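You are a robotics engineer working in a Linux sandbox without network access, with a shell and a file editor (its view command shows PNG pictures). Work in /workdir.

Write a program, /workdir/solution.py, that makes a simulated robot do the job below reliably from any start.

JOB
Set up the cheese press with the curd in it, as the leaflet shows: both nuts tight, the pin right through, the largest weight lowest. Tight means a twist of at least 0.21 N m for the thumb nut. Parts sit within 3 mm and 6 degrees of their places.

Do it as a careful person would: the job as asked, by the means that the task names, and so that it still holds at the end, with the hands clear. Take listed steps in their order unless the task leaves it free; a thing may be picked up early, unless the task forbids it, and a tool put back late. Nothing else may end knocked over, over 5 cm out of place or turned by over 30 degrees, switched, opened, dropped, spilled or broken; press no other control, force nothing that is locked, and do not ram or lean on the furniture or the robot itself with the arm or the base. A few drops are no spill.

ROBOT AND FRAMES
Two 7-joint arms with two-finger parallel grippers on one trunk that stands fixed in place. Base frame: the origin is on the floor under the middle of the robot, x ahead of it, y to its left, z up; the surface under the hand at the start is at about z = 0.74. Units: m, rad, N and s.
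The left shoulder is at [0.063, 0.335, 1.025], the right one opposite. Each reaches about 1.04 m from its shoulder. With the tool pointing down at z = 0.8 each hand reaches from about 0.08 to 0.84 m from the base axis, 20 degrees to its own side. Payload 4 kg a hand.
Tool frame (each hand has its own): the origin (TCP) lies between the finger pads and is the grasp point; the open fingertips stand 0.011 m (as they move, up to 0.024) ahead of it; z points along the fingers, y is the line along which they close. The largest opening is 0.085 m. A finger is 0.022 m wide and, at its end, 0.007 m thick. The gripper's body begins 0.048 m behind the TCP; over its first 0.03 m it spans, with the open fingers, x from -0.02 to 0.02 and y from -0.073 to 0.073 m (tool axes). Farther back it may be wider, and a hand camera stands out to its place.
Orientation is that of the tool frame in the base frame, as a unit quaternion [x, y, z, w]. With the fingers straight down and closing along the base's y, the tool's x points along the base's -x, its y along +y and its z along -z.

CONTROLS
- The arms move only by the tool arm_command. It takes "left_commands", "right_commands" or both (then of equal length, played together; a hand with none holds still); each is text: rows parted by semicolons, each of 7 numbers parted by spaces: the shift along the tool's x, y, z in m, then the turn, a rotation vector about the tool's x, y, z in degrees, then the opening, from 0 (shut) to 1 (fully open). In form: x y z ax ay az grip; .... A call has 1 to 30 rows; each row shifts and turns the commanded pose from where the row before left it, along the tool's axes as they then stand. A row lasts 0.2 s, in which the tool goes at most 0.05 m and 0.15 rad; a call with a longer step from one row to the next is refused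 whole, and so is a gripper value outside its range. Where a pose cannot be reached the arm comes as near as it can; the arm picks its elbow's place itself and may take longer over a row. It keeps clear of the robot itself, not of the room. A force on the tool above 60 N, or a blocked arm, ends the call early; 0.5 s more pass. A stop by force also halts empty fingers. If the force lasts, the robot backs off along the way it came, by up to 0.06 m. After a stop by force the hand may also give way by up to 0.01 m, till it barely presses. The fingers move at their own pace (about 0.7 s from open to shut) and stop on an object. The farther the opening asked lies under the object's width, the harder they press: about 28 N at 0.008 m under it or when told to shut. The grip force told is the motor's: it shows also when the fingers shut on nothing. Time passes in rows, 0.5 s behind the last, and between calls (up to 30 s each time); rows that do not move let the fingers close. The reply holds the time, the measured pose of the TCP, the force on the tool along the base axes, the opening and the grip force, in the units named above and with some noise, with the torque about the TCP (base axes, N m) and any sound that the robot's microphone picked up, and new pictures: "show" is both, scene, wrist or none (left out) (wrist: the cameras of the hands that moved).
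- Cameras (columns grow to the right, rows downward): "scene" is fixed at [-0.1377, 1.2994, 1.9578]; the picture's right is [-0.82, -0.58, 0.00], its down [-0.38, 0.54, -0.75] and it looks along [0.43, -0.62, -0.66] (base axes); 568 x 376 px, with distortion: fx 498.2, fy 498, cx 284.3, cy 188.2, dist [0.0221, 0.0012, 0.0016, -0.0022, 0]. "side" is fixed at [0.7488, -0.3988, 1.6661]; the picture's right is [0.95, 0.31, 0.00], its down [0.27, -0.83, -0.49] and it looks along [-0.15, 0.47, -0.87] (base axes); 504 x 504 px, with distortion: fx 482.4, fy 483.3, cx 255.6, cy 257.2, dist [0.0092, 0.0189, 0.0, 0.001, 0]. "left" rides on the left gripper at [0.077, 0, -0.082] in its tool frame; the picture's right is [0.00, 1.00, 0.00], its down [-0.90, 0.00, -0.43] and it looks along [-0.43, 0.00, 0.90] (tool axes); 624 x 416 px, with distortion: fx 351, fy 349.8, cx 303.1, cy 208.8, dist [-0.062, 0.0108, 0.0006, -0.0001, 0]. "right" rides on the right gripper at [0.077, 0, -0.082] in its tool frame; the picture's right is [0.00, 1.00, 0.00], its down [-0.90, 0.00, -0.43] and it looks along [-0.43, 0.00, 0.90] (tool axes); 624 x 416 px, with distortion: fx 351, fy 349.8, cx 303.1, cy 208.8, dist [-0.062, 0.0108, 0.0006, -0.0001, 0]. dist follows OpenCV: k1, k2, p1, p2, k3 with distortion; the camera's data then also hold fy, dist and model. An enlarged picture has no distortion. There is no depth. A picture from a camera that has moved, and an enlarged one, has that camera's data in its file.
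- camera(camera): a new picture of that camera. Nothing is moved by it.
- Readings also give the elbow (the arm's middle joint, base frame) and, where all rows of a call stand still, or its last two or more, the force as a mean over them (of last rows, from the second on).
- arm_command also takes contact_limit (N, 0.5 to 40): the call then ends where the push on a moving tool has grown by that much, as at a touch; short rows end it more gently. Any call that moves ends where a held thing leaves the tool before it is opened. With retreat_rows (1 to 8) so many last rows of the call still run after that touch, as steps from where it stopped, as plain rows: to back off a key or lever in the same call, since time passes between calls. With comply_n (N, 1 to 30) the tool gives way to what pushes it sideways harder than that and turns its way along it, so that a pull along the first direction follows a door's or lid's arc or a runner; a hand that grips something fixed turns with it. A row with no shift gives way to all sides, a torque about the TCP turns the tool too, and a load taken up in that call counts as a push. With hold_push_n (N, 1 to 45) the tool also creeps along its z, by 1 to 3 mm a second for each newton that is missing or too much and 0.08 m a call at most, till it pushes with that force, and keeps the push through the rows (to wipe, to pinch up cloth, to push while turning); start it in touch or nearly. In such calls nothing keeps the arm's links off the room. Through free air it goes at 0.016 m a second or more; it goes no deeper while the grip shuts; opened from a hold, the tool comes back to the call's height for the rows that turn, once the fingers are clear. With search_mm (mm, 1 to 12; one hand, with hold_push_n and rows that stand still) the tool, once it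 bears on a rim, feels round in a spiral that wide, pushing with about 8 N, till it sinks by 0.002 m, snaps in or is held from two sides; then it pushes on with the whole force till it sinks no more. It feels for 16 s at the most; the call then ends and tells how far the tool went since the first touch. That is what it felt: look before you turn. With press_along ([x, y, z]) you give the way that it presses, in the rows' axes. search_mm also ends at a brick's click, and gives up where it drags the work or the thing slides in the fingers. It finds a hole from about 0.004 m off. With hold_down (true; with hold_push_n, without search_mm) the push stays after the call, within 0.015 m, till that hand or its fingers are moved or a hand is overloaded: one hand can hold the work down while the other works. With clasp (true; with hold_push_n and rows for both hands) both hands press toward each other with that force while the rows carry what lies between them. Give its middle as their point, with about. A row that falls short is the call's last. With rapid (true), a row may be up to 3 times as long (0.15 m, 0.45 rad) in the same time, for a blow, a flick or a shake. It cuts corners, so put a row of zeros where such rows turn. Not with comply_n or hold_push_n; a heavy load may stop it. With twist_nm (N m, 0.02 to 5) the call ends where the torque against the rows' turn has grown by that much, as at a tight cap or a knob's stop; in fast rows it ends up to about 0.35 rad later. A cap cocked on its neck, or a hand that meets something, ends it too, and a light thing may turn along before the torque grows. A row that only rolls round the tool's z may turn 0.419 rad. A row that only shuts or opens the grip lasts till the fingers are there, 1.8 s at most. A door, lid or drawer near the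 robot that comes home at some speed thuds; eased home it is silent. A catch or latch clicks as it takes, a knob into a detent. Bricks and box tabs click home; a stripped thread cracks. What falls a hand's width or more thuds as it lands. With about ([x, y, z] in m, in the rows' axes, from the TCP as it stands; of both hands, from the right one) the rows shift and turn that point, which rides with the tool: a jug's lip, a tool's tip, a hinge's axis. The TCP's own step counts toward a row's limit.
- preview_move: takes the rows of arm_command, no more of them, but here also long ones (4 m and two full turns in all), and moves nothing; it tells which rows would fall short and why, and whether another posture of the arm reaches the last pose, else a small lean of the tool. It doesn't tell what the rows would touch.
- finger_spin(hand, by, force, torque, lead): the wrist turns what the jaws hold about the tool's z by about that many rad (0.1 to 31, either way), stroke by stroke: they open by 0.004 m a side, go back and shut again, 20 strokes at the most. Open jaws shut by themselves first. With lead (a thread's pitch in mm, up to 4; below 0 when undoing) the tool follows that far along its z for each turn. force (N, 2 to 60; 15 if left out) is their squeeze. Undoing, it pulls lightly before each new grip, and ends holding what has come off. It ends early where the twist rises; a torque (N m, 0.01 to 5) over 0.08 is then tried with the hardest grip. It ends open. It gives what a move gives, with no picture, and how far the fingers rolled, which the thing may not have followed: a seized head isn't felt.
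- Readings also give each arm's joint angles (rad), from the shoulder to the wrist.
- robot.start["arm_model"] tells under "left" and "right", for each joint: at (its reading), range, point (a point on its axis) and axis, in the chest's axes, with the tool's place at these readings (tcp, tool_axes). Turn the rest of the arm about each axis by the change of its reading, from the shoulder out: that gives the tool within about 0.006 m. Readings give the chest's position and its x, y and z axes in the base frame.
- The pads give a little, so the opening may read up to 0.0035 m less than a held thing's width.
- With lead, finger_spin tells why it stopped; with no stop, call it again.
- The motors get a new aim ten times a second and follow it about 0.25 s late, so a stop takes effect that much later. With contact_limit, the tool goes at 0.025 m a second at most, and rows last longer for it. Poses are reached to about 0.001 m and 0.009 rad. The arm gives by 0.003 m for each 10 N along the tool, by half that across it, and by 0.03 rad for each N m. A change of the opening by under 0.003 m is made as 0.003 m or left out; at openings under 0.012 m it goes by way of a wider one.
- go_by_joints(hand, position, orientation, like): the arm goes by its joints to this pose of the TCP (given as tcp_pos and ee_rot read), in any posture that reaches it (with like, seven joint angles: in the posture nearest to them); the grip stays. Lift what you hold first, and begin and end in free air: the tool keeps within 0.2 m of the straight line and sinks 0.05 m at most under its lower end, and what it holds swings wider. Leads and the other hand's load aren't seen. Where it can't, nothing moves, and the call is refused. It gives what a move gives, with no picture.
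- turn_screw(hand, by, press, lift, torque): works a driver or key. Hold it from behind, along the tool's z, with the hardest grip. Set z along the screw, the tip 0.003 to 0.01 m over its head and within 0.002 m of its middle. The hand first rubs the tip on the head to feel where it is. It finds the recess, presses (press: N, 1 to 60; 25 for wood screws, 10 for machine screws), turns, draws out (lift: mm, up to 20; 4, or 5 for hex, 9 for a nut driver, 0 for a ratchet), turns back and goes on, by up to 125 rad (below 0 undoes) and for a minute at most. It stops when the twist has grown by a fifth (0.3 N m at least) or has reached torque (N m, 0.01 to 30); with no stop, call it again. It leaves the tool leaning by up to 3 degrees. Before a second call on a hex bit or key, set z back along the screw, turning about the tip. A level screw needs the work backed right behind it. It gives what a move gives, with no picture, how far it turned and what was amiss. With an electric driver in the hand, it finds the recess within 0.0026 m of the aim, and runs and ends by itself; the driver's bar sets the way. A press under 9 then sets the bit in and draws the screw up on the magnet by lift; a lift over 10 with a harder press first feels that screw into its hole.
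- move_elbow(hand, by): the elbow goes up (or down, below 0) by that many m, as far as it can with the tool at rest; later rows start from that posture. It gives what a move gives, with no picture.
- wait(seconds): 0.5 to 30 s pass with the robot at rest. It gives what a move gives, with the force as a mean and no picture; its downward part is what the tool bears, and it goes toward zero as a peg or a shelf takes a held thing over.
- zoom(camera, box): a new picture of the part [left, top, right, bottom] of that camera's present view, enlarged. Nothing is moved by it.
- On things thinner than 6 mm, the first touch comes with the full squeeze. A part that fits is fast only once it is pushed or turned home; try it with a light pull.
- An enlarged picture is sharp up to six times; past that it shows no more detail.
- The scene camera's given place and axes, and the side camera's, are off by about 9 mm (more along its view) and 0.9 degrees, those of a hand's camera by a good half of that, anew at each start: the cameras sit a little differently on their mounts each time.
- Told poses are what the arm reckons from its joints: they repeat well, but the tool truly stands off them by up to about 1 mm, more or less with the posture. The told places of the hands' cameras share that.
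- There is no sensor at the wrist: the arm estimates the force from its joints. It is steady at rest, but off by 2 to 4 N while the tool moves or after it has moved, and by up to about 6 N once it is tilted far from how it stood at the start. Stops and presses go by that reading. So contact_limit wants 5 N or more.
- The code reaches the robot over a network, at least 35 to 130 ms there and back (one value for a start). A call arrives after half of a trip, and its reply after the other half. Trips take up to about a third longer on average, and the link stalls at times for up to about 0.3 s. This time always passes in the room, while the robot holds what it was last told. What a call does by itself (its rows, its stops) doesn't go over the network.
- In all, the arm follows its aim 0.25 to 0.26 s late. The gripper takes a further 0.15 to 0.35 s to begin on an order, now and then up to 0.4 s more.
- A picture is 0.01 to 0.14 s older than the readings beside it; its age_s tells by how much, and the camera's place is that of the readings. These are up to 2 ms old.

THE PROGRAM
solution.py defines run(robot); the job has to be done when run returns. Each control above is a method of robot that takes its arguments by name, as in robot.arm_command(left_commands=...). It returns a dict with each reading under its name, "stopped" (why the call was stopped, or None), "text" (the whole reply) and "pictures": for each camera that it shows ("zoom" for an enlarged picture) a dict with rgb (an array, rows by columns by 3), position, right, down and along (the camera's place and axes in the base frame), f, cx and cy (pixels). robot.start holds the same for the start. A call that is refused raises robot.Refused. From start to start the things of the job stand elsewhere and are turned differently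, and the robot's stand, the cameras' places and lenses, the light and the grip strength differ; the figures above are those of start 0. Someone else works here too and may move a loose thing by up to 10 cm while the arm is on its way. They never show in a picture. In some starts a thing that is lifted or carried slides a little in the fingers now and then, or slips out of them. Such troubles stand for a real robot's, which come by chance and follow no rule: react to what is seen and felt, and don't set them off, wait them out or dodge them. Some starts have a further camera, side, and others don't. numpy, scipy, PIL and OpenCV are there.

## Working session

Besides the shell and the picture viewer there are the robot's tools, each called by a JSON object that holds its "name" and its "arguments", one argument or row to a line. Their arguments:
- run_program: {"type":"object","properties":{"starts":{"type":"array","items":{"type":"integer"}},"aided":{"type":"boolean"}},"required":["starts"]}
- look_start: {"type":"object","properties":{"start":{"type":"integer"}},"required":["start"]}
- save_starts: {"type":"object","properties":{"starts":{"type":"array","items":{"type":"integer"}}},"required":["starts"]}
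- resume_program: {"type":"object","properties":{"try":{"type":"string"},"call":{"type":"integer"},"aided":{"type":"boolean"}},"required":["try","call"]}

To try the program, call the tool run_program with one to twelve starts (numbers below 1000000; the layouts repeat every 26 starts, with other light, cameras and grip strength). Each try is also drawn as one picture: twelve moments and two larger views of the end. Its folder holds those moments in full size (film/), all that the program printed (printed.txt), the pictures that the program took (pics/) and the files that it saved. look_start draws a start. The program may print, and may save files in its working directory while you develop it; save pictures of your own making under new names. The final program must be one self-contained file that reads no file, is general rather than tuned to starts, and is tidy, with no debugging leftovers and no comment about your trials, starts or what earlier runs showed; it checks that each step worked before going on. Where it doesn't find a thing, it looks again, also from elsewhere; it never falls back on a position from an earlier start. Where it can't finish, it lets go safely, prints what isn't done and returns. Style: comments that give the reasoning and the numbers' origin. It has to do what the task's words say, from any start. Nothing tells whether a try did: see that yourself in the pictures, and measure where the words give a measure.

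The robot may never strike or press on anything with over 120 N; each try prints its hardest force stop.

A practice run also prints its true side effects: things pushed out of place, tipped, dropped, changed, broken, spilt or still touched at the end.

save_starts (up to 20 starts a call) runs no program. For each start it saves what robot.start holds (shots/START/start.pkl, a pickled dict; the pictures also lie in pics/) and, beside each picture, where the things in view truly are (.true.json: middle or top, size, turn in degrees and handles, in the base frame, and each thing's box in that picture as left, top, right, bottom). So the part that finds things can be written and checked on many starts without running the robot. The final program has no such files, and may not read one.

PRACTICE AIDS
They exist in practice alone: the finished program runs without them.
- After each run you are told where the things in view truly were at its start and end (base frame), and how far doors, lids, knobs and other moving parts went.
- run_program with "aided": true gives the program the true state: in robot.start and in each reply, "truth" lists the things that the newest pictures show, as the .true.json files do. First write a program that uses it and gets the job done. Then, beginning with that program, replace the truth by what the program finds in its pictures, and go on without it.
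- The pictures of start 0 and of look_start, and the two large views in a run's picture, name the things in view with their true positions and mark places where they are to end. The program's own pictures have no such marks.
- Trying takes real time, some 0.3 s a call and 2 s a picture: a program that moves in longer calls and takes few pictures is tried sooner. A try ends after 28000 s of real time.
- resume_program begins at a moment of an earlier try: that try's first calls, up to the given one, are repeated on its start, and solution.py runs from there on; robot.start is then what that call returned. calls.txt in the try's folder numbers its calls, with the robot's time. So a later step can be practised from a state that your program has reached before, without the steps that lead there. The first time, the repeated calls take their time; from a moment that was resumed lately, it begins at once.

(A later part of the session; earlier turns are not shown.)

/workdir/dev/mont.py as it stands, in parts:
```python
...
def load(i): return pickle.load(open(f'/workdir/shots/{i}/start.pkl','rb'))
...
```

View /workdir/dev/m0.png

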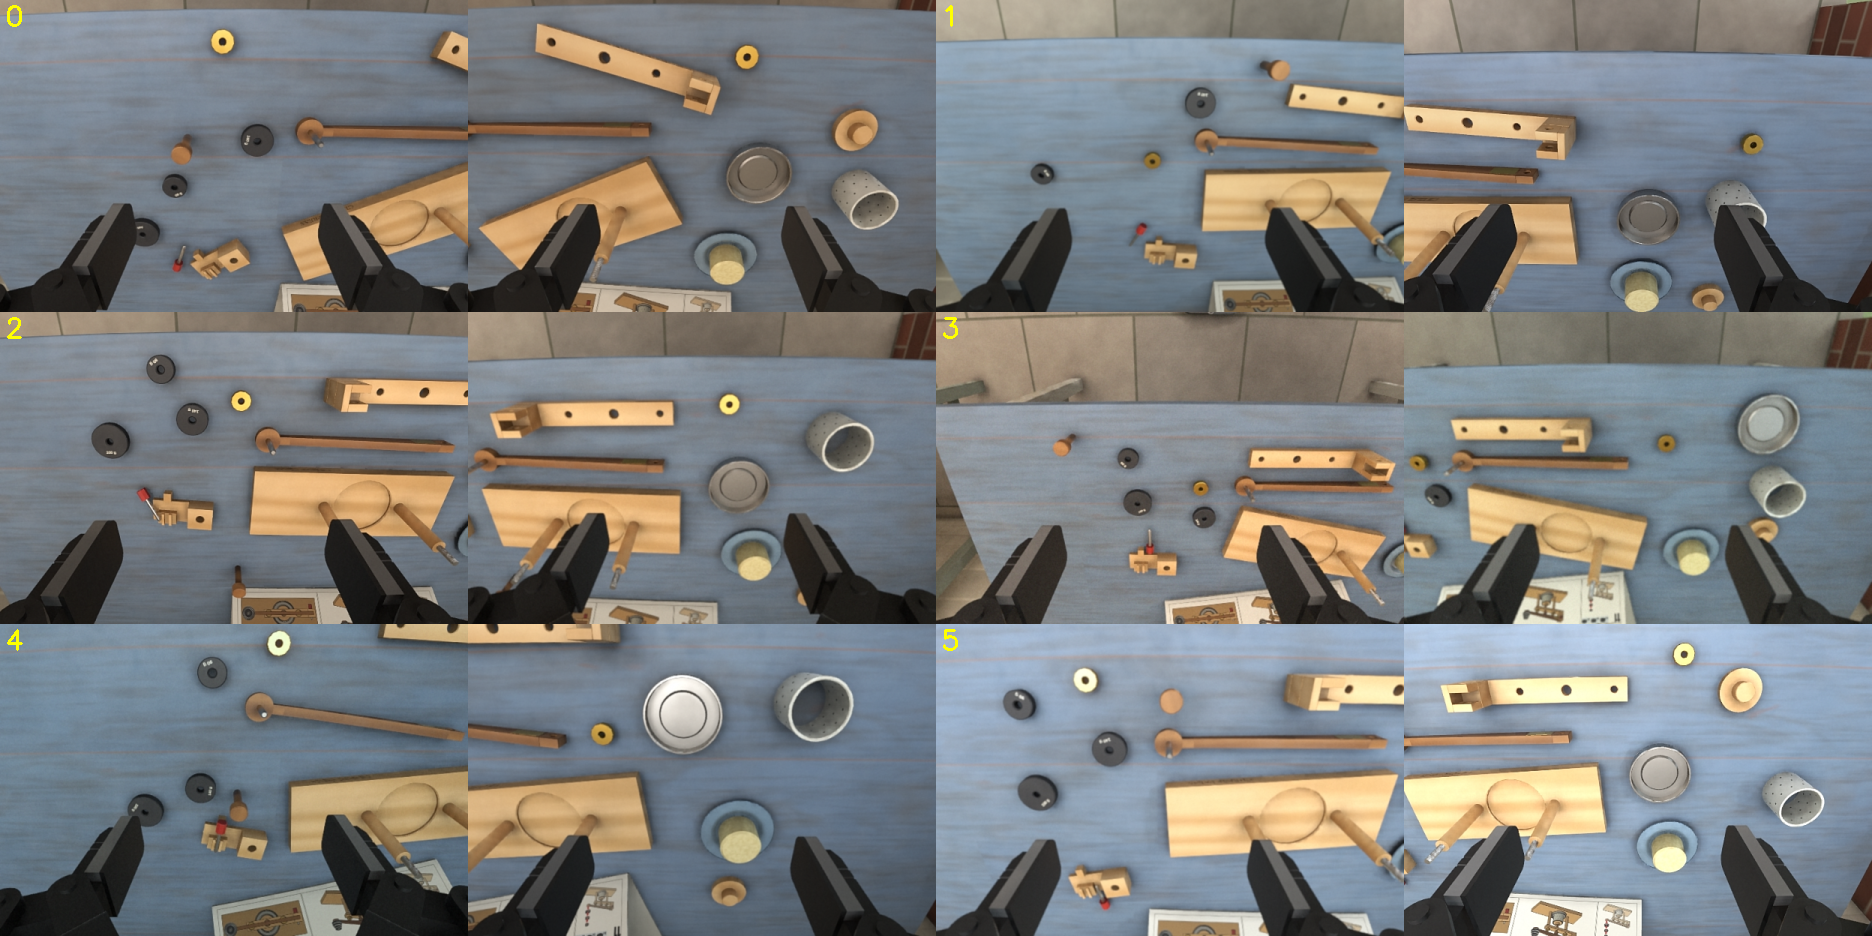

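```bash
cd /workdir; cat > dev/tr.py <<'E'
import json,glob
def truth(i):
    d={}
    for f in glob.glob(f'/workdir/shots/{i}/pics/*.true.json'):
        for t in json.load(open(f))['things']:
            d[(t['name'],tuple(t['centre']))]=t
    return list(d.values())
if __name__=='__main__':
    names=sorted({t['name'] for i in range(26) for t in truth(i)})
    for n in names:
        print(n, {tuple(t['size']) for i in range(26) for t in truth(i) if t['name']==n})
        s=''
        for i in range(26):
            for t in truth(i):
                if t['name']==n: s+=f" {i}:({t['centre'][0]:.2f},{t['centre'][1]:.2f},{t['centre'][2]:.3f},{t['yaw']:.0f}"+(f",t{t['tilt']}" if t['tilt'] else '')+')'
        print(s)
E
python3 dev/tr.py
```

```text
cheese mould {(0.067, 0.067, 0.058)}
 0:(0.68,0.60,0.769,83) 1:(0.64,0.40,0.769,103) 2:(0.54,0.42,0.769,120) 3:(0.62,0.49,0.769,75) 4:(0.50,0.47,0.769,-62) 5:(0.63,0.47,0.769,179) 6:(0.48,0.47,0.769,-177) 7:(0.49,0.44,0.769,-126) 8:(0.65,0.51,0.769,146) 9:(0.55,0.57,0.769,-139) 10:(0.57,0.57,0.769,68) 11:(0.59,0.43,0.769,-32) 12:(0.86,0.31,0.769,124) 13:(0.68,0.53,0.769,125) 14:(0.77,0.21,0.769,-156) 15:(0.53,0.43,0.769,-51) 16:(0.42,0.42,0.769,158) 17:(0.56,0.40,0.769,-151) 18:(0.37,0.33,0.769,-79) 19:(0.51,0.43,0.769,-152) 20:(0.65,0.52,0.769,-15) 21:(0.60,0.53,0.769,-165) 22:(0.66,0.55,0.769,-75) 23:(0.42,0.39,0.769,-116) 24:(0.86,0.42,0.769,-90) 25:(0.63,0.57,0.769,164)
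cheese press base {(0.32, 0.12, 0.145)}
 0:(0.74,0.17,0.812,-66) 1:(0.69,0.01,0.812,-89) 2:(0.69,0.04,0.812,-92) 3:(0.72,0.11,0.812,-103) 4:(0.67,0.12,0.812,-85) 5:(0.65,0.01,0.812,-86) 6:(0.68,0.10,0.812,-92) 7:(0.71,0.04,0.812,90) 8:(0.74,0.11,0.812,-90) 9:(0.69,0.13,0.812,-81) 10:(0.74,0.10,0.812,-83) 11:(0.62,-0.04,0.812,-90) 12:(0.67,0.03,0.812,-94) 13:(0.74,0.12,0.812,-89) 14:(0.64,0.12,0.812,-94) 15:(0.61,0.07,0.812,-82) 16:(0.60,-0.04,0.812,-88) 17:(0.73,-0.06,0.812,-82) 18:(0.59,-0.06,0.812,-92) 19:(0.59,0.07,0.812,-89) 20:(0.74,0.08,0.812,-85) 21:(0.72,0.11,0.812,-98) 22:(0.72,0.10,0.812,-62) 23:(0.65,-0.05,0.812,-82) 24:(0.73,0.01,0.812,101) 25:(0.64,0.08,0.812,-86)
curd saucer {(0.11, 0.11, 0.014)}
 0:(0.82,0.41,0.747,-92) 1:(0.81,0.28,0.747,-92) 2:(0.76,0.32,0.747,-99) 3:(0.77,0.37,0.747,-94) 4:(0.69,0.41,0.747,-76) 5:(0.74,0.28,0.747,-97) 6:(0.77,0.36,0.747,-121) 8:(0.76,0.37,0.747,-79) 9:(0.75,0.43,0.747,-106) 10:(0.79,0.39,0.747,-77) 11:(0.69,0.22,0.747,-104) 12:(0.72,0.29,0.747,-96) 14:(0.74,0.38,0.747,-78) 15:(0.66,0.33,0.747,-78) 16:(0.69,0.24,0.747,-98) 18:(0.71,0.22,0.747,-93) 19:(0.65,0.33,0.747,-88) 21:(0.74,0.36,0.747,-100) 22:(0.75,0.36,0.747,-109) 23:(0.68,0.24,0.747,-103) 24:(0.76,0.26,0.747,-87) 25:(0.72,0.37,0.747,-89)
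head rail {(0.219, 0.032, 0.065)}
 0:(0.50,0.27,0.772,-107) 1:(0.52,0.07,0.772,-95) 2:(0.50,0.08,0.772,90) 3:(0.52,0.08,0.772,-90) 4:(0.41,0.15,0.772,-91) 5:(0.47,0.10,0.772,91) 6:(0.51,0.19,0.772,-90) 7:(0.47,0.04,0.772,82) 8:(0.48,-0.02,0.772,93) 9:(0.45,0.33,0.772,99) 10:(0.47,0.24,0.772,95) 11:(0.37,0.04,0.772,-89) 12:(0.43,0.25,0.772,-92) 13:(0.54,0.19,0.772,80) 14:(0.45,0.22,0.772,-78) 15:(0.42,0.05,0.772,-88) 16:(0.41,-0.12,0.772,98) 17:(0.50,0.08,0.772,-85) 18:(0.38,0.01,0.772,-91) 19:(0.42,0.08,0.772,-86) 20:(0.50,0.02,0.772,77) 21:(0.52,0.20,0.772,85) 22:(0.49,0.23,0.772,-82) 23:(0.39,-0.04,0.772,-104) 24:(0.53,0.04,0.772,-89) 25:(0.43,0.12,0.772,92)
large iron weight {(0.054, 0.051, 0.012)}
 0:(0.76,-0.24,0.746,-77) 1:(0.77,-0.43,0.746,-80) 2:(0.57,-0.34,0.746,90) 3:(0.62,-0.23,0.746,119) 4:(0.67,-0.27,0.746,-34) 5:(0.61,-0.34,0.746,133) 6:(0.57,-0.30,0.746,-63) 7:(0.64,-0.40,0.746,-129) 8:(0.76,-0.33,0.746,-115) 9:(0.55,-0.33,0.746,3) 10:(0.61,-0.27,0.746,132) 11:(0.49,-0.54,0.746,-40) 12:(0.66,-0.38,0.746,125) 13:(0.75,-0.40,0.746,-133) 14:(0.60,-0.26,0.746,25) 15:(0.48,-0.33,0.746,-54) 16:(0.52,-0.49,0.746,-68) 17:(0.64,-0.47,0.746,89) 18:(0.55,-0.43,0.746,21) 19:(0.59,-0.37,0.746,-68) 20:(0.66,-0.33,0.746,170) 21:(0.72,-0.39,0.746,105) 22:(0.64,-0.28,0.746,113) 23:(0.72,-0.40,0.746,-82) 24:(0.61,-0.37,0.746,-127) 25:(0.68,-0.30,0.746,100)
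middle iron weight {(0.045, 0.043, 0.012)}
 0:(0.59,-0.06,0.746,-12) 1:(0.52,-0.17,0.746,-96) 2:(0.54,-0.21,0.746,-99) 3:(0.65,-0.10,0.746,26) 4:(0.63,-0.18,0.746,175) 5:(0.55,-0.23,0.746,-73) 6:(0.56,-0.10,0.746,-82) 7:(0.60,-0.12,0.746,-3) 8:(0.60,-0.10,0.746,10) 9:(0.46,-0.03,0.746,-28) 10:(0.67,-0.14,0.746,-39) 11:(0.50,-0.25,0.746,-125) 12:(0.46,-0.06,0.746,130) 13:(0.72,-0.10,0.746,15) 14:(0.55,-0.10,0.746,102) 15:(0.47,-0.16,0.746,-170) 16:(0.50,-0.26,0.746,-36) 17:(0.67,-0.32,0.746,-155) 18:(0.53,-0.28,0.746,167) 19:(0.56,-0.24,0.746,-150) 20:(0.61,-0.15,0.746,99) 21:(0.60,-0.15,0.746,-13) 22:(0.64,-0.12,0.746,94) 23:(0.45,-0.27,0.746,106) 24:(0.51,-0.21,0.746,79) 25:(0.52,-0.18,0.746,24)
pin holder {(0.1, 0.056, 0.026)}
 0:(0.81,-0.12,0.753,-56) 1:(0.82,-0.21,0.753,-96) 2:(0.69,-0.24,0.753,-95) 4:(0.71,-0.13,0.753,-102) 5:(0.78,-0.27,0.753,-80) 6:(0.75,-0.16,0.753,-90) 7:(0.70,-0.21,0.753,-90) 8:(0.75,-0.16,0.753,-90) 9:(0.70,-0.11,0.753,-90) 11:(0.65,-0.31,0.753,-90) 12:(0.70,-0.21,0.753,-90) 13:(0.80,-0.16,0.753,-90) 15:(0.65,-0.21,0.753,-90) 16:(0.65,-0.31,0.753,-90) 17:(0.80,-0.30,0.753,-97) 18:(0.66,-0.31,0.753,-83) 19:(0.65,-0.21,0.753,-90) 20:(0.76,-0.19,0.753,-72) 21:(0.75,-0.16,0.753,-90) 23:(0.65,-0.31,0.753,-90) 24:(0.75,-0.26,0.753,-90) 25:(0.72,-0.15,0.753,-113)
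pivot pin {(0.015, 0.06, 0.015)}
 0:(0.82,-0.18,0.747,-108,t135) 1:(0.78,-0.27,0.747,-120) 2:(0.68,-0.29,0.755,-60,t15) 3:(0.71,-0.21,0.747,90) 4:(0.71,-0.15,0.760,-102) 5:(0.82,-0.27,0.750,100,t5) 6:(0.69,-0.19,0.747,-135) 7:(0.64,-0.22,0.747,98) 8:(0.62,-0.17,0.747,127) 9:(0.63,-0.13,0.747,-126) 10:(0.83,-0.24,0.747,-161) 11:(0.58,-0.32,0.747,-108) 12:(0.63,-0.19,0.747,52) 13:(0.89,-0.19,0.747,154) 14:(0.83,-0.10,0.747,119,t45) 15:(0.49,-0.19,0.747,-70) 16:(0.56,-0.33,0.747,-111) 17:(0.77,-0.34,0.753,164,t23) 18:(0.64,-0.36,0.750,-81,t5) 19:(0.72,-0.26,0.747,88) 20:(0.73,-0.25,0.747,-129) 21:(0.66,-0.17,0.747,-11) 22:(0.82,-0.21,0.747,9) 23:(0.76,-0.36,0.747,-113) 24:(0.65,-0.24,0.747,49) 25:(0.69,-0.20,0.747,65)
press arm {(0.297, 0.036, 0.058)}
 0:(0.58,0.15,0.769,-90) 1:(0.59,-0.02,0.769,-92) 2:(0.58,0.03,0.769,-92) 3:(0.58,0.10,0.769,-90) 4:(0.53,0.03,0.769,-97) 5:(0.54,-0.02,0.769,-89) 6:(0.58,0.10,0.769,-92) 7:(0.53,0.05,0.769,-90) 8:(0.63,0.13,0.769,-97) 9:(0.52,0.14,0.769,-91) 10:(0.58,0.10,0.769,-88) 11:(0.51,-0.01,0.769,-93) 12:(0.55,0.04,0.769,-88) 13:(0.62,0.11,0.769,-92) 14:(0.53,0.10,0.769,-90) 15:(0.48,0.05,0.769,-90) 16:(0.48,-0.04,0.769,-90) 17:(0.60,-0.06,0.769,-89) 18:(0.45,-0.04,0.769,-87) 19:(0.48,0.05,0.769,-90) 20:(0.60,0.05,0.769,-92) 21:(0.59,0.11,0.769,-86) 22:(0.55,0.22,0.769,91) 23:(0.49,-0.03,0.769,-91) 24:(0.60,0.00,0.769,-92) 25:(0.51,0.10,0.769,-91)
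press plunger {(0.024, 0.024, 0.062)}
 0:(0.59,-0.15,0.771,-126) 1:(0.47,-0.08,0.771,-28) 2:(0.84,-0.14,0.771,158) 3:(0.49,-0.34,0.771,-100) 4:(0.64,-0.13,0.771,165) 5:(0.48,-0.15,0.771,20) 6:(0.82,0.23,0.771,100) 7:(0.58,0.06,0.771,-98) 8:(0.47,-0.17,0.771,-73) 9:(0.54,-0.14,0.771,-17) 10:(0.58,-0.09,0.771,93) 11:(0.73,-0.45,0.771,45) 12:(0.77,0.02,0.771,-148) 13:(0.70,-0.19,0.771,-12) 14:(0.49,-0.15,0.771,-122) 15:(0.72,0.17,0.771,-160) 16:(0.75,-0.07,0.771,-58) 17:(0.53,-0.27,0.771,-30) 18:(0.73,-0.13,0.771,146) 19:(0.72,0.07,0.771,133) 20:(0.66,-0.21,0.771,153) 21:(0.66,-0.11,0.771,33) 22:(0.49,0.06,0.771,108) 23:(0.61,-0.41,0.771,-151) 24:(0.46,-0.29,0.771,19) 25:(0.48,-0.09,0.771,-14)
round of curd {(0.056, 0.056, 0.042)}
 0:(0.82,0.41,0.766,-92) 1:(0.81,0.28,0.766,-92) 2:(0.76,0.32,0.766,-99) 3:(0.77,0.37,0.766,-94) 4:(0.69,0.41,0.766,-76) 5:(0.74,0.28,0.766,-97) 6:(0.77,0.36,0.766,-121) 7:(0.77,0.28,0.766,-92) 8:(0.76,0.37,0.766,-79) 9:(0.75,0.43,0.766,-106) 10:(0.79,0.39,0.766,-77) 11:(0.69,0.22,0.766,-104) 12:(0.72,0.29,0.766,-96) 13:(0.83,0.38,0.766,-84) 14:(0.74,0.38,0.766,-78) 15:(0.66,0.33,0.766,-78) 16:(0.69,0.24,0.766,-98) 17:(0.78,0.25,0.766,-98) 18:(0.71,0.22,0.766,-93) 19:(0.65,0.33,0.766,-88) 20:(0.75,0.34,0.766,-89) 21:(0.74,0.36,0.766,-100) 22:(0.75,0.36,0.766,-109) 23:(0.68,0.24,0.766,-103) 24:(0.76,0.26,0.766,-87) 25:(0.72,0.37,0.766,-89)
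small iron weight {(0.037, 0.035, 0.012)}
 0:(0.67,-0.18,0.746,118) 1:(0.64,-0.43,0.746,-152) 2:(0.47,-0.25,0.746,-52) 3:(0.52,-0.25,0.746,49) 4:(0.47,-0.16,0.746,-65) 5:(0.49,-0.33,0.746,-116) 6:(0.53,-0.20,0.746,20) 7:(0.47,-0.13,0.746,-8) 8:(0.63,-0.32,0.746,-180) 9:(0.43,-0.19,0.746,-148) 10:(0.55,-0.15,0.746,7) 11:(0.40,-0.29,0.746,18) 12:(0.48,-0.34,0.746,33) 13:(0.72,-0.28,0.746,-168) 14:(0.49,-0.26,0.746,-122) 15:(0.40,-0.29,0.746,-173) 16:(0.41,-0.43,0.746,-101) 17:(0.52,-0.40,0.746,-35) 18:(0.47,-0.45,0.746,-108) 19:(0.47,-0.29,0.746,111) 20:(0.57,-0.25,0.746,-81) 21:(0.58,-0.22,0.746,55) 22:(0.54,-0.25,0.746,-104) 23:(0.49,-0.40,0.746,-109) 24:(0.53,-0.36,0.746,115) 25:(0.46,-0.27,0.746,-9)
thumb nut {(0.028, 0.028, 0.014)}
 0:(0.49,0.42,0.747,-79) 0:(0.47,-0.10,0.747,82) 1:(0.54,0.42,0.747,1) 1:(0.61,-0.24,0.747,123) 2:(0.49,0.27,0.747,135) 2:(0.52,-0.14,0.747,96) 3:(0.55,0.31,0.747,124) 3:(0.58,-0.12,0.747,15) 4:(0.54,0.23,0.747,-2) 4:(0.43,-0.08,0.747,4) 5:(0.43,0.28,0.747,-50) 5:(0.46,-0.25,0.747,56) 6:(0.45,0.20,0.747,157) 6:(0.46,-0.01,0.747,-122) 7:(0.47,0.22,0.747,100) 7:(0.40,-0.21,0.747,-33) 8:(0.51,0.41,0.747,24) 8:(0.55,-0.20,0.747,-90) 9:(0.45,0.51,0.747,112) 9:(0.56,-0.07,0.747,110) 10:(0.47,0.39,0.747,-125) 10:(0.49,-0.13,0.747,99) 11:(0.54,0.26,0.747,32) 11:(0.46,-0.32,0.747,27) 12:(0.56,0.48,0.747,37) 12:(0.56,-0.18,0.747,34) 13:(0.59,0.37,0.747,146) 13:(0.53,-0.08,0.747,-89) 14:(0.54,0.48,0.747,-105) 14:(0.44,-0.10,0.747,-18) 15:(0.45,0.30,0.747,78) 15:(0.47,-0.25,0.747,10) 16:(0.37,0.17,0.747,-107) 16:(0.49,-0.34,0.747,-67) 17:(0.58,0.12,0.747,-88) 17:(0.49,-0.17,0.747,-36) 18:(0.45,0.14,0.747,98) 18:(0.46,-0.27,0.747,160) 19:(0.36,0.08,0.747,-35) 19:(0.57,-0.13,0.747,-126) 20:(0.57,0.33,0.747,7) 20:(0.53,-0.16,0.747,-42) 21:(0.49,0.35,0.747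,-14) 21:(0.47,-0.02,0.747,51) 22:(0.64,0.42,0.747,60) 22:(0.48,-0.13,0.747,30) 23:(0.41,0.14,0.747,-98) 23:(0.40,-0.20,0.747,90) 24:(0.48,0.19,0.747,72) 24:(0.49,-0.13,0.747,117) 25:(0.39,0.40,0.747,-13) 25:(0.36,-0.15,0.747,-16)
whey dish {(0.094, 0.094, 0.018)}
 0:(0.65,0.45,0.749,-90) 1:(0.67,0.28,0.749,-103) 2:(0.62,0.29,0.749,108) 3:(0.51,0.46,0.749,-84) 4:(0.51,0.33,0.749,-16) 5:(0.60,0.26,0.749,-30) 6:(0.60,0.35,0.749,-71) 7:(0.61,0.28,0.749,-69) 8:(0.61,0.37,0.749,-8) 9:(0.58,0.38,0.749,-82) 10:(0.59,0.36,0.749,-65) 11:(0.43,0.34,0.749,55) 12:(0.55,0.33,0.749,132) 13:(0.69,0.37,0.749,-70) 14:(0.58,0.35,0.749,-91) 15:(0.53,0.30,0.749,-90) 16:(0.50,0.22,0.749,-89) 17:(0.63,0.21,0.749,-99) 18:(0.50,0.24,0.749,-86) 19:(0.43,0.30,0.749,-109) 20:(0.52,0.48,0.749,-53) 21:(0.60,0.41,0.749,69) 22:(0.53,0.49,0.749,-96) 23:(0.47,0.26,0.749,-103) 24:(0.55,0.35,0.749,79) 25:(0.38,0.49,0.749,-68)
wooden follower {(0.058, 0.058, 0.028)}
 0:(0.58,0.57,0.754,35) 1:(0.85,0.40,0.754,-161) 2:(0.88,0.46,0.754,47) 3:(0.72,0.50,0.754,137) 4:(0.81,0.40,0.754,42) 5:(0.47,0.37,0.754,-151) 6:(0.66,0.57,0.754,-108) 7:(0.85,0.41,0.754,27) 8:(0.79,0.56,0.754,158) 9:(0.77,0.61,0.754,7) 10:(0.82,0.52,0.754,156) 11:(0.81,0.32,0.754,-74) 12:(0.64,0.45,0.754,-105) 13:(0.58,0.48,0.754,88) 14:(0.44,0.38,0.754,10) 15:(0.67,0.50,0.754,57) 16:(0.66,0.38,0.754,-163) 17:(0.84,0.40,0.754,-174) 18:(0.46,0.35,0.754,-73) 19:(0.72,0.50,0.754,39) 20:(0.65,0.36,0.754,-176) 21:(0.73,0.49,0.754,-90) 22:(0.86,0.49,0.754,111) 23:(0.64,0.45,0.754,128) 24:(0.76,0.39,0.754,-70) 25:(0.47,0.31,0.754,80)
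```

{"name": "look_start", "arguments": {
  "start": 2
}}

```text
time: 0.0
left_tcp_pos: [0.4942, 0.2255, 1.0199]
left_ee_rot: [0.0, 1.0, 0.0, 0.0]
left_ft_force: [0.0, 0.0, 0.0]
left_wrist_torque: [0.0, 0.0, 0.0]
left_gripper_width: 0.0851
left_grasp_force: 0.0
left_joint angles: [-0.469, 0.649, -1.248, 1.484, 0.616, 1.449, 2.353]
left_elbow: [0.2779, 0.4508, 1.364]
right_tcp_pos: [0.5177, -0.1645, 1.0406]
right_ee_rot: [0.0, 1.0, 0.0, 0.0]
right_ft_force: [0.0, 0.0, 0.0]
right_wrist_torque: [0.0, 0.0, 0.0]
right_gripper_width: 0.0851
right_grasp_force: 0.0
right_joint angles: [-0.103, 0.548, -0.785, 1.295, 0.38, 1.449, 2.489]
right_elbow: [0.2741, -0.3591, 1.386]
chest position: [-0.0, 0.0, 1.0248]
chest axes: [[1.0, 0.0, 0.0], [0.0, 1.0, 0.0], [0.0, 0.0, 1.0]]
pictures: runs/003_start2/pics/000_scene.png, runs/003_start2/pics/000_right.png, runs/003_start2/pics/000_left.png, runs/003_start2/pics/000_side.png
```

```bash
cd /workdir; python3 -c "
import cv2,numpy as np
a=[cv2.imread(f'runs/003_start2/pics/000_{c}.png') for c in ['scene','side']]
a=[cv2.resize(x,None,fx=900/x.shape[0],fy=900/x.shape[0],interpolation=cv2.INTER_CUBIC) for x in a]
cv2.imwrite('dev/v.png',np.hstack(a))
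"
cat > solution.py <<'E'
import numpy as np, pickle
from scipy.spatial.transform import Rotation as Rot
def run(robot):
    s=robot.start
    print(s.keys())
    print(s.get('truth'))
    # look at the leaflet with the hand camera
    for pos,pitch in (((0.60,0.2,1.0),-75),):
        R=Rot.from_euler('y',pitch+35,degrees=True)*Rot.from_quat([0,1,0,0])
        r=robot.go_by_joints(hand='left',position=list(pos),orientation=list(R.as_quat()))
        print(r['text'])
        r=robot.camera(camera='left')
        print(r['text'], r['pictures']['left'].keys())
        for box in ([100,0,312,140],[312,0,524,140],[200,100,420,250]):
            r=robot.zoom(camera='left',box=box)
            print({k:(v if k!='rgb' else v.shape) for k,v in r['pictures']['zoom'].items()})
    r=robot.zoom(camera='scene',box=[140,70,280,210])
    r=robot.zoom(camera='side',box=[380,130,504,370])
E
```

```text
(no output)
```

View /workdir/dev/v.png

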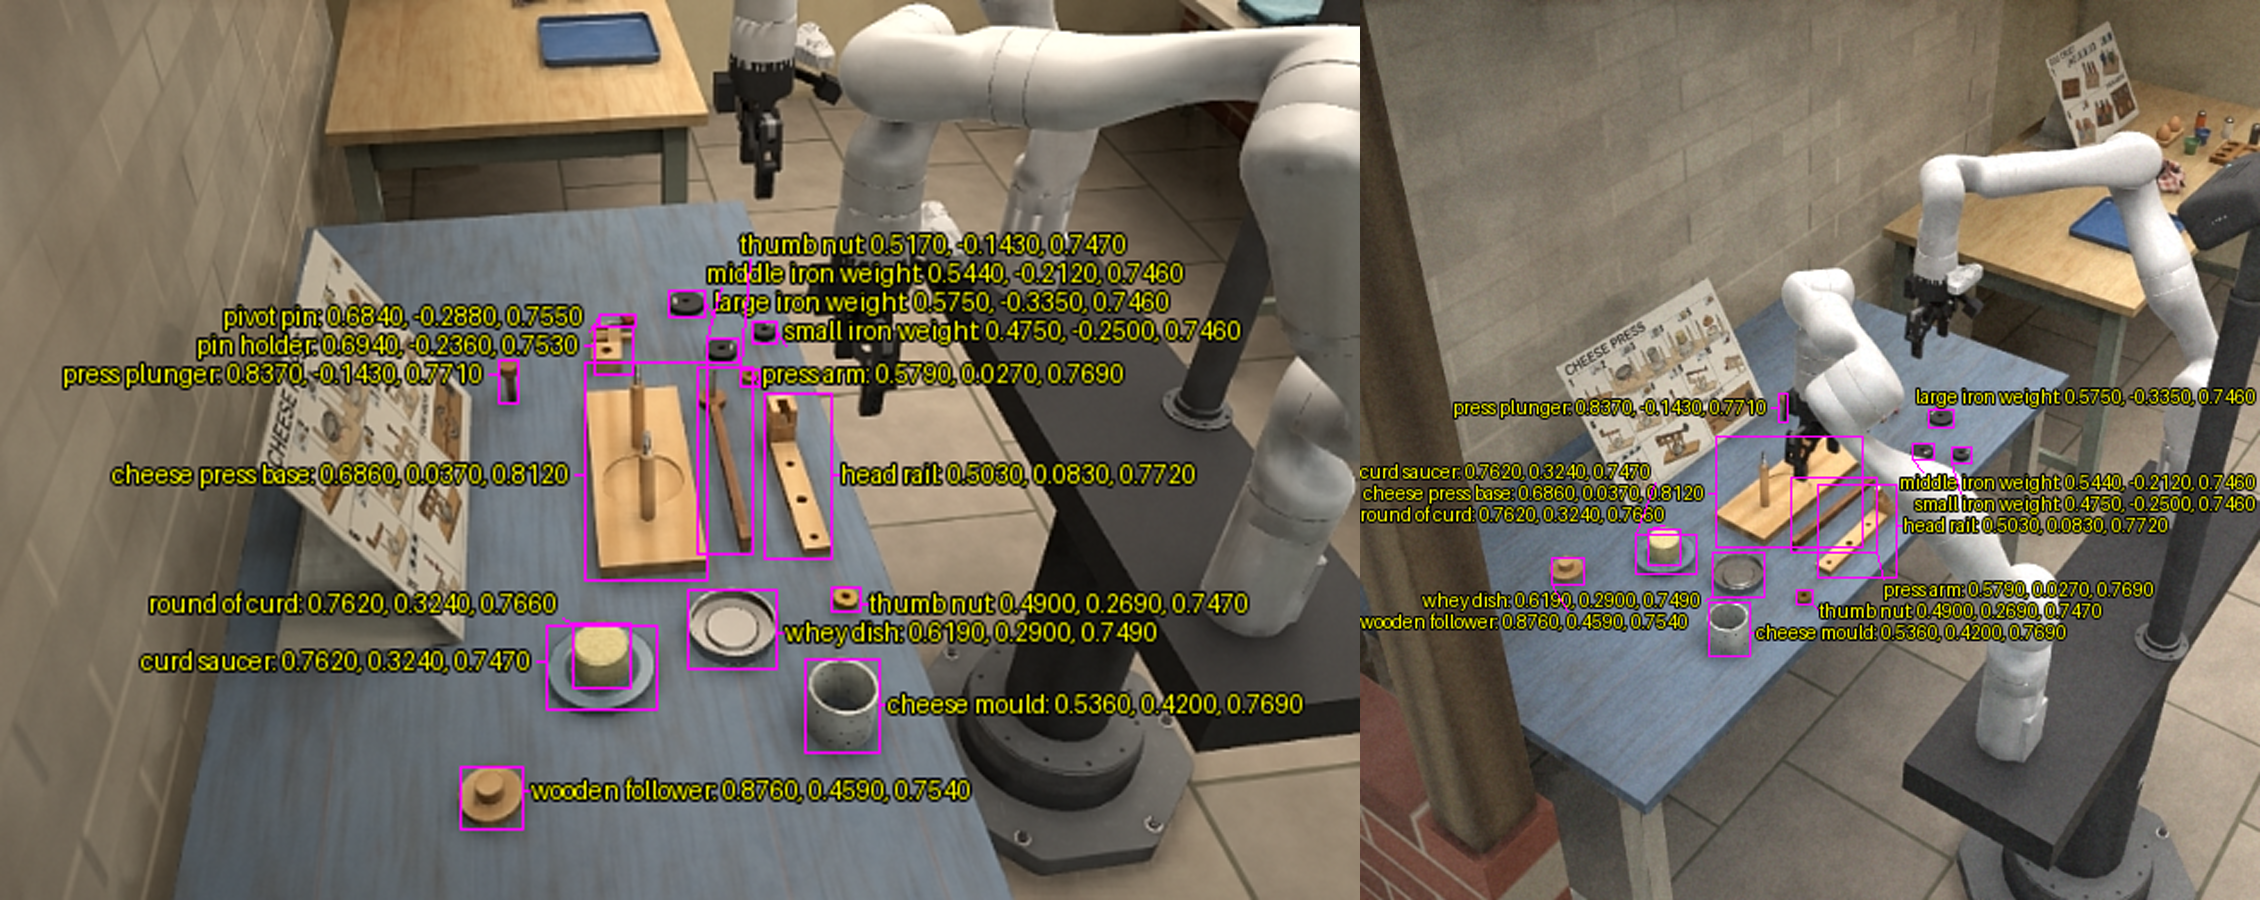

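{"name": "run_program", "arguments": {
  "starts": [0],
  "aided": true
}}

```text
start 0: the program ran to its end; ended at 4 s after 7 calls; force stops 0; side effects: none; picture: runs/004_start0/film.png
truly, at the start (base frame, m): cheese press base middle [0.744, 0.165, 0.812], turned -66.0 degrees; whey dish middle [0.649, 0.447, 0.749], turned -90.0 degrees; cheese mould middle [0.679, 0.602, 0.769], turned 83.0 degrees; round of curd middle [0.816, 0.409, 0.766], turned -92.0 degrees; wooden follower middle [0.58, 0.574, 0.754], turned 35.0 degrees; head rail middle [0.497, 0.272, 0.772], turned -107.0 degrees; press plunger middle [0.592, -0.152, 0.771], turned -126.0 degrees; press arm middle [0.58, 0.147, 0.769], turned -90.0 degrees; pivot pin middle [0.816, -0.18, 0.747], turned -108.0 degrees; large iron weight middle [0.76, -0.238, 0.746], turned -77.0 degrees; middle iron weight middle [0.594, -0.055, 0.746], turned -12.0 degrees; small iron weight middle [0.668, -0.176, 0.746], turned 118.0 degrees; thumb nut middle [0.488, 0.416, 0.747], turned -79.0 degrees; thumb nut middle [0.466, -0.102, 0.747], turned 82.0 degrees; pin holder middle [0.815, -0.115, 0.753], turned -56.0 degrees; curd saucer middle [0.816, 0.409, 0.747], turned -92.0 degrees
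truly, at the end (base frame, m): cheese press base middle [0.744, 0.165, 0.812], turned -66.0 degrees; whey dish middle [0.649, 0.447, 0.749], turned -90.0 degrees; cheese mould middle [0.679, 0.602, 0.769], turned 83.0 degrees; round of curd middle [0.816, 0.409, 0.766], turned -92.0 degrees; wooden follower middle [0.58, 0.574, 0.754], turned 35.0 degrees; head rail middle [0.497, 0.272, 0.772], turned -107.0 degrees; press plunger middle [0.592, -0.152, 0.771], turned -126.0 degrees; press arm middle [0.58, 0.147, 0.769], turned -90.0 degrees; pivot pin middle [0.816, -0.18, 0.747], turned -108.0 degrees; large iron weight middle [0.76, -0.238, 0.746], turned -77.0 degrees; middle iron weight middle [0.594, -0.055, 0.746], turned -12.0 degrees; small iron weight middle [0.668, -0.176, 0.746], turned 118.0 degrees; thumb nut middle [0.488, 0.416, 0.747], turned -79.0 degrees; thumb nut middle [0.466, -0.102, 0.747], turned 82.0 degrees; pin holder middle [0.815, -0.115, 0.753], turned -56.0 degrees; curd saucer middle [0.816, 0.409, 0.747], turned -92.0 degrees
ddle iron weight', 'centre': [0.594, -0.055, 0.746], 'size': [0.045, 0.043, 0.012], 'yaw': -12.0, 'tilt': 0, 'foot_top_z': [0.74, 0.752]}, {'name': 'small iron weight', 'centre': [0.668, -0.176, 0.746], 'size': [0.037, 0.035, 0.012], 'yaw': 118.0, 'tilt': 0, 'foot_top_z': [0.74, 0.752]}, {'name': 'thumb nut', 'centre': [0.488, 0.416, 0.747], 'size': [0.028, 0.028, 0.014], 'yaw': -79.0, 'tilt': 0, 'foot_top_z': [0.74, 0.754]}, {'name': 'thumb nut', 'centre': [0.466, -0.102, 0.747], 'size': [0.028, 0.028, 0.014], 'yaw': 82.0, 'tilt': 0, 'foot_top_z': [0.74, 0.754]}, {'name': 'pin holder', 'centre': [0.815, -0.115, 0.753], 'size': [0.1, 0.056, 0.026], 'yaw': -56.0, 'tilt': 0, 'foot_top_z': [0.74, 0.766]}, {'name':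 'curd saucer', 'centre': [0.816, 0.409, 0.747], 'size': [0.11, 0.11, 0.014], 'yaw': -92.0, 'tilt': 0, 'foot_top_z': [0.74, 0.754]}]
time: 3.2
left_tcp_pos: [0.6, 0.1999, 0.9998]
left_ee_rot: [0.001, 0.94, 0.0, 0.341]
left_ft_force: [-0.4, 0.3, -1.0]
left_wrist_torque: [0.23, 0.02, -0.02]
left_gripper_width: 0.0851
left_grasp_force: 0.1
left_joint angles: [1.306, 0.602, 1.417, 1.976, -1.136, 0.546, -2.426]
left_elbow: [0.1341, 0.0979, 1.3681]
right_tcp_pos: [0.5349, -0.096, 1.0018]
right_ee_rot: [0.0, 1.0, 0.0, 0.0]
right_ft_force: [0.0, 0.0, 0.0]
right_wrist_torque: [0.01, 0.0, -0.01]
right_gripper_width: 0.0851
right_grasp_force: 0.1
right_joint angles: [0.175, 0.616, -0.525, 1.223, 0.3, 1.377, 2.466]
right_elbow: [0.2979, -0.2941, 1.3699]
chest position: [-0.0, -0.0001, 1.025]
chest axes: [[1.0, 0.0, 0.0], [0.0, 1.0, 0.0], [0.0, 0.0, 1.0]]
taken dict_keys(['position', 'right', 'down', 'along', 'f', 'cx', 'cy', 'fy', 'dist', 'model', 'age_s', 'rgb'])
{'position': array([0.4879, 0.1999, 1.0122]), 'right': array([ 3.e-04,  1.e+00, -4.e-04]), 'down': array([4.162e-01, 3.000e-04, 9.093e-01]), 'along': array([ 9.093e-01, -5.000e-04, -4.162e-01]), 'f': 972.2, 'cx': 592.5, 'cy': 605.4, 'age_s': 0.028, 'rgb': (414, 624, 3)}
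{'position': array([0.488 , 0.1999, 1.0122]), 'right': array([ 4.e-04,  1.e+00, -4.e-04]), 'down': array([4.163e-01, 1.000e-04, 9.092e-01]), 'along': array([ 9.092e-01, -5.000e-04, -4.163e-01]), 'f': 966.5, 'cx': -18.7, 'cy': 604.3, 'age_s': 0.029, 'rgb': (414, 624, 3)}
{'position': array([0.488 , 0.2   , 1.0122]), 'right': array([ 4.e-04,  1.e+00, -3.e-04]), 'down': array([4.163e-01, 1.000e-04, 9.092e-01]), 'along': array([ 9.092e-01, -5.000e-04, -4.163e-01]), 'f': 953.7, 'cx': 292.6, 'cy': 300.6, 'age_s': 0.043, 'rgb': (414, 624, 3)}
```

```bash
cd /workdir; ls -R runs/004_start0; cat runs/004_start0/calls.txt; python3 -c "
import cv2,numpy as np,glob
fs=sorted(glob.glob('runs/004_start0/pics/*.png'));print(fs)
"
```

```text
runs/004_start0:
calls.txt
film
film.png
pics
printed.txt
solution.py

runs/004_start0/film:
00_0s.png
01_0s.png
02_0s.png
03_0s.png
04_0s.png
05_0s.png
06_4s.png
07_4s.png
08_4s.png
09_4s.png
10_4s.png
11_4s.png

runs/004_start0/pics:
000_left.json
000_left.png
000_right.json
000_right.png
000_scene.json
000_scene.png
000_side.json
000_side.png
002_left.json
002_left.png
003_zoom.json
003_zoom.png
004_zoom.json
004_zoom.png
005_zoom.json
005_zoom.png
006_zoom.json
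006_zoom.png
007_zoom.json
007_zoom.png
1 3.2 s go_by_joints
2 3.4 s camera
3 3.6 s zoom
4 3.8 s zoom
5 3.9 s zoom
6 4.1 s zoom
7 4.3 s zoom
['runs/004_start0/pics/000_left.png', 'runs/004_start0/pics/000_right.png', 'runs/004_start0/pics/000_scene.png', 'runs/004_start0/pics/000_side.png', 'runs/004_start0/pics/002_left.png', 'runs/004_start0/pics/003_zoom.png', 'runs/004_start0/pics/004_zoom.png', 'runs/004_start0/pics/005_zoom.png', 'runs/004_start0/pics/006_zoom.png', 'runs/004_start0/pics/007_zoom.png']
```

View /workdir/runs/004_start0/pics/002_left.png

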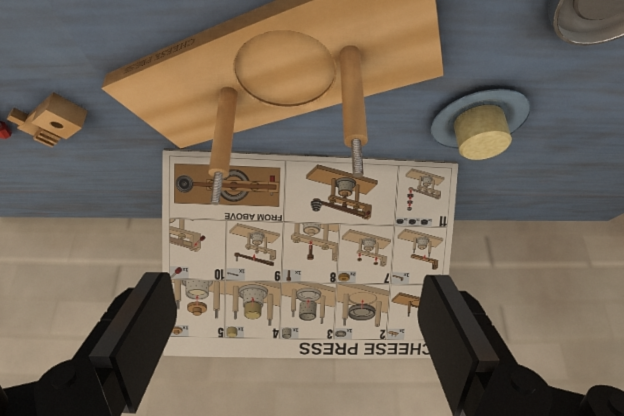

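```bash
cd /workdir; cat > solution.py <<'E'
import numpy as np, pickle, cv2
from scipy.spatial.transform import Rotation as Rot
def run(robot):
    R=Rot.from_euler('y',-60,degrees=True)*Rot.from_quat([0,1,0,0])
    r=robot.go_by_joints(hand='left',position=[0.70,0.135,1.08],orientation=list(R.as_quat()))
    print(r['text'])
    r=robot.camera(camera='left')
    for y in (0,100,200):
      for x in (90,240,390):
        r=robot.zoom(camera='left',box=[x,y,x+165,y+110])
E
```

```text
(no output)
```

{"name": "run_program", "arguments": {
  "starts": [0]
}}

```text
start 0: the program ran to its end; ended at 8 s after 11 calls; force stops 0; side effects: none; picture: runs/005_start0/film.png
truly, at the start (base frame, m): cheese press base middle [0.744, 0.165, 0.812], turned -66.0 degrees; whey dish middle [0.649, 0.447, 0.749], turned -90.0 degrees; cheese mould middle [0.679, 0.602, 0.769], turned 83.0 degrees; round of curd middle [0.816, 0.409, 0.766], turned -92.0 degrees; wooden follower middle [0.58, 0.574, 0.754], turned 35.0 degrees; head rail middle [0.497, 0.272, 0.772], turned -107.0 degrees; press plunger middle [0.592, -0.152, 0.771], turned -126.0 degrees; press arm middle [0.58, 0.147, 0.769], turned -90.0 degrees; pivot pin middle [0.816, -0.18, 0.747], turned -108.0 degrees; large iron weight middle [0.76, -0.238, 0.746], turned -77.0 degrees; middle iron weight middle [0.594, -0.055, 0.746], turned -12.0 degrees; small iron weight middle [0.668, -0.176, 0.746], turned 118.0 degrees; thumb nut middle [0.488, 0.416, 0.747], turned -79.0 degrees; thumb nut middle [0.466, -0.102, 0.747], turned 82.0 degrees; pin holder middle [0.815, -0.115, 0.753], turned -56.0 degrees; curd saucer middle [0.816, 0.409, 0.747], turned -92.0 degrees
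truly, at the end (base frame, m): cheese press base middle [0.744, 0.165, 0.812], turned -66.0 degrees; whey dish middle [0.649, 0.447, 0.749], turned -90.0 degrees; cheese mould middle [0.679, 0.602, 0.769], turned 83.0 degrees; round of curd middle [0.816, 0.409, 0.766], turned -92.0 degrees; wooden follower middle [0.58, 0.574, 0.754], turned 35.0 degrees; head rail middle [0.497, 0.272, 0.772], turned -107.0 degrees; press plunger middle [0.592, -0.152, 0.771], turned -126.0 degrees; press arm middle [0.58, 0.147, 0.769], turned -90.0 degrees; pivot pin middle [0.816, -0.18, 0.747], turned -108.0 degrees; large iron weight middle [0.76, -0.238, 0.746], turned -77.0 degrees; middle iron weight middle [0.594, -0.055, 0.746], turned -12.0 degrees; small iron weight middle [0.668, -0.176, 0.746], turned 118.0 degrees; thumb nut middle [0.488, 0.416, 0.747], turned -79.0 degrees; thumb nut middle [0.466, -0.102, 0.747], turned 82.0 degrees; pin holder middle [0.815, -0.115, 0.753], turned -56.0 degrees; leaflet middle [0.999, 0.209, 0.873], turned -94.0 degrees
time: 6.1
left_tcp_pos: [0.6995, 0.1351, 1.0797]
left_ee_rot: [-0.002, 0.866, -0.001, 0.5]
left_ft_force: [-1.8, 1.1, -1.2]
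left_wrist_torque: [0.3, -0.19, -0.2]
left_gripper_width: 0.0851
left_grasp_force: 0.1
left_joint angles: [0.428, 0.396, -0.073, 1.782, -1.496, -0.442, -1.897]
left_elbow: [0.2101, 0.2679, 1.4131]
right_tcp_pos: [0.5349, -0.0959, 1.0018]
right_ee_rot: [0.0, 1.0, 0.0, 0.0]
right_ft_force: [-0.2, -0.1, -0.3]
right_wrist_torque: [0.01, -0.05, 0.03]
right_gripper_width: 0.0851
right_grasp_force: 0.1
right_joint angles: [0.175, 0.616, -0.525, 1.223, 0.3, 1.377, 2.466]
right_elbow: [0.2979, -0.2941, 1.3699]
chest position: [-0.0, -0.0001, 1.025]
chest axes: [[1.0, 0.0, 0.0], [0.0, 1.0, 0.0001], [0.0, -0.0001, 1.0]]
```

```bash
cd /workdir; python3 -c "
import cv2,numpy as np,glob
fs=sorted(glob.glob('runs/005_start0/pics/*zoom.png'))
a=[cv2.resize(cv2.imread(f),(624,416)) for f in fs]
m=np.vstack([np.hstack(a[i:i+3]) for i in (0,3,6)])[::-1,::-1]
cv2.imwrite('dev/v.png',m)
"
```

```text
(no output)
```

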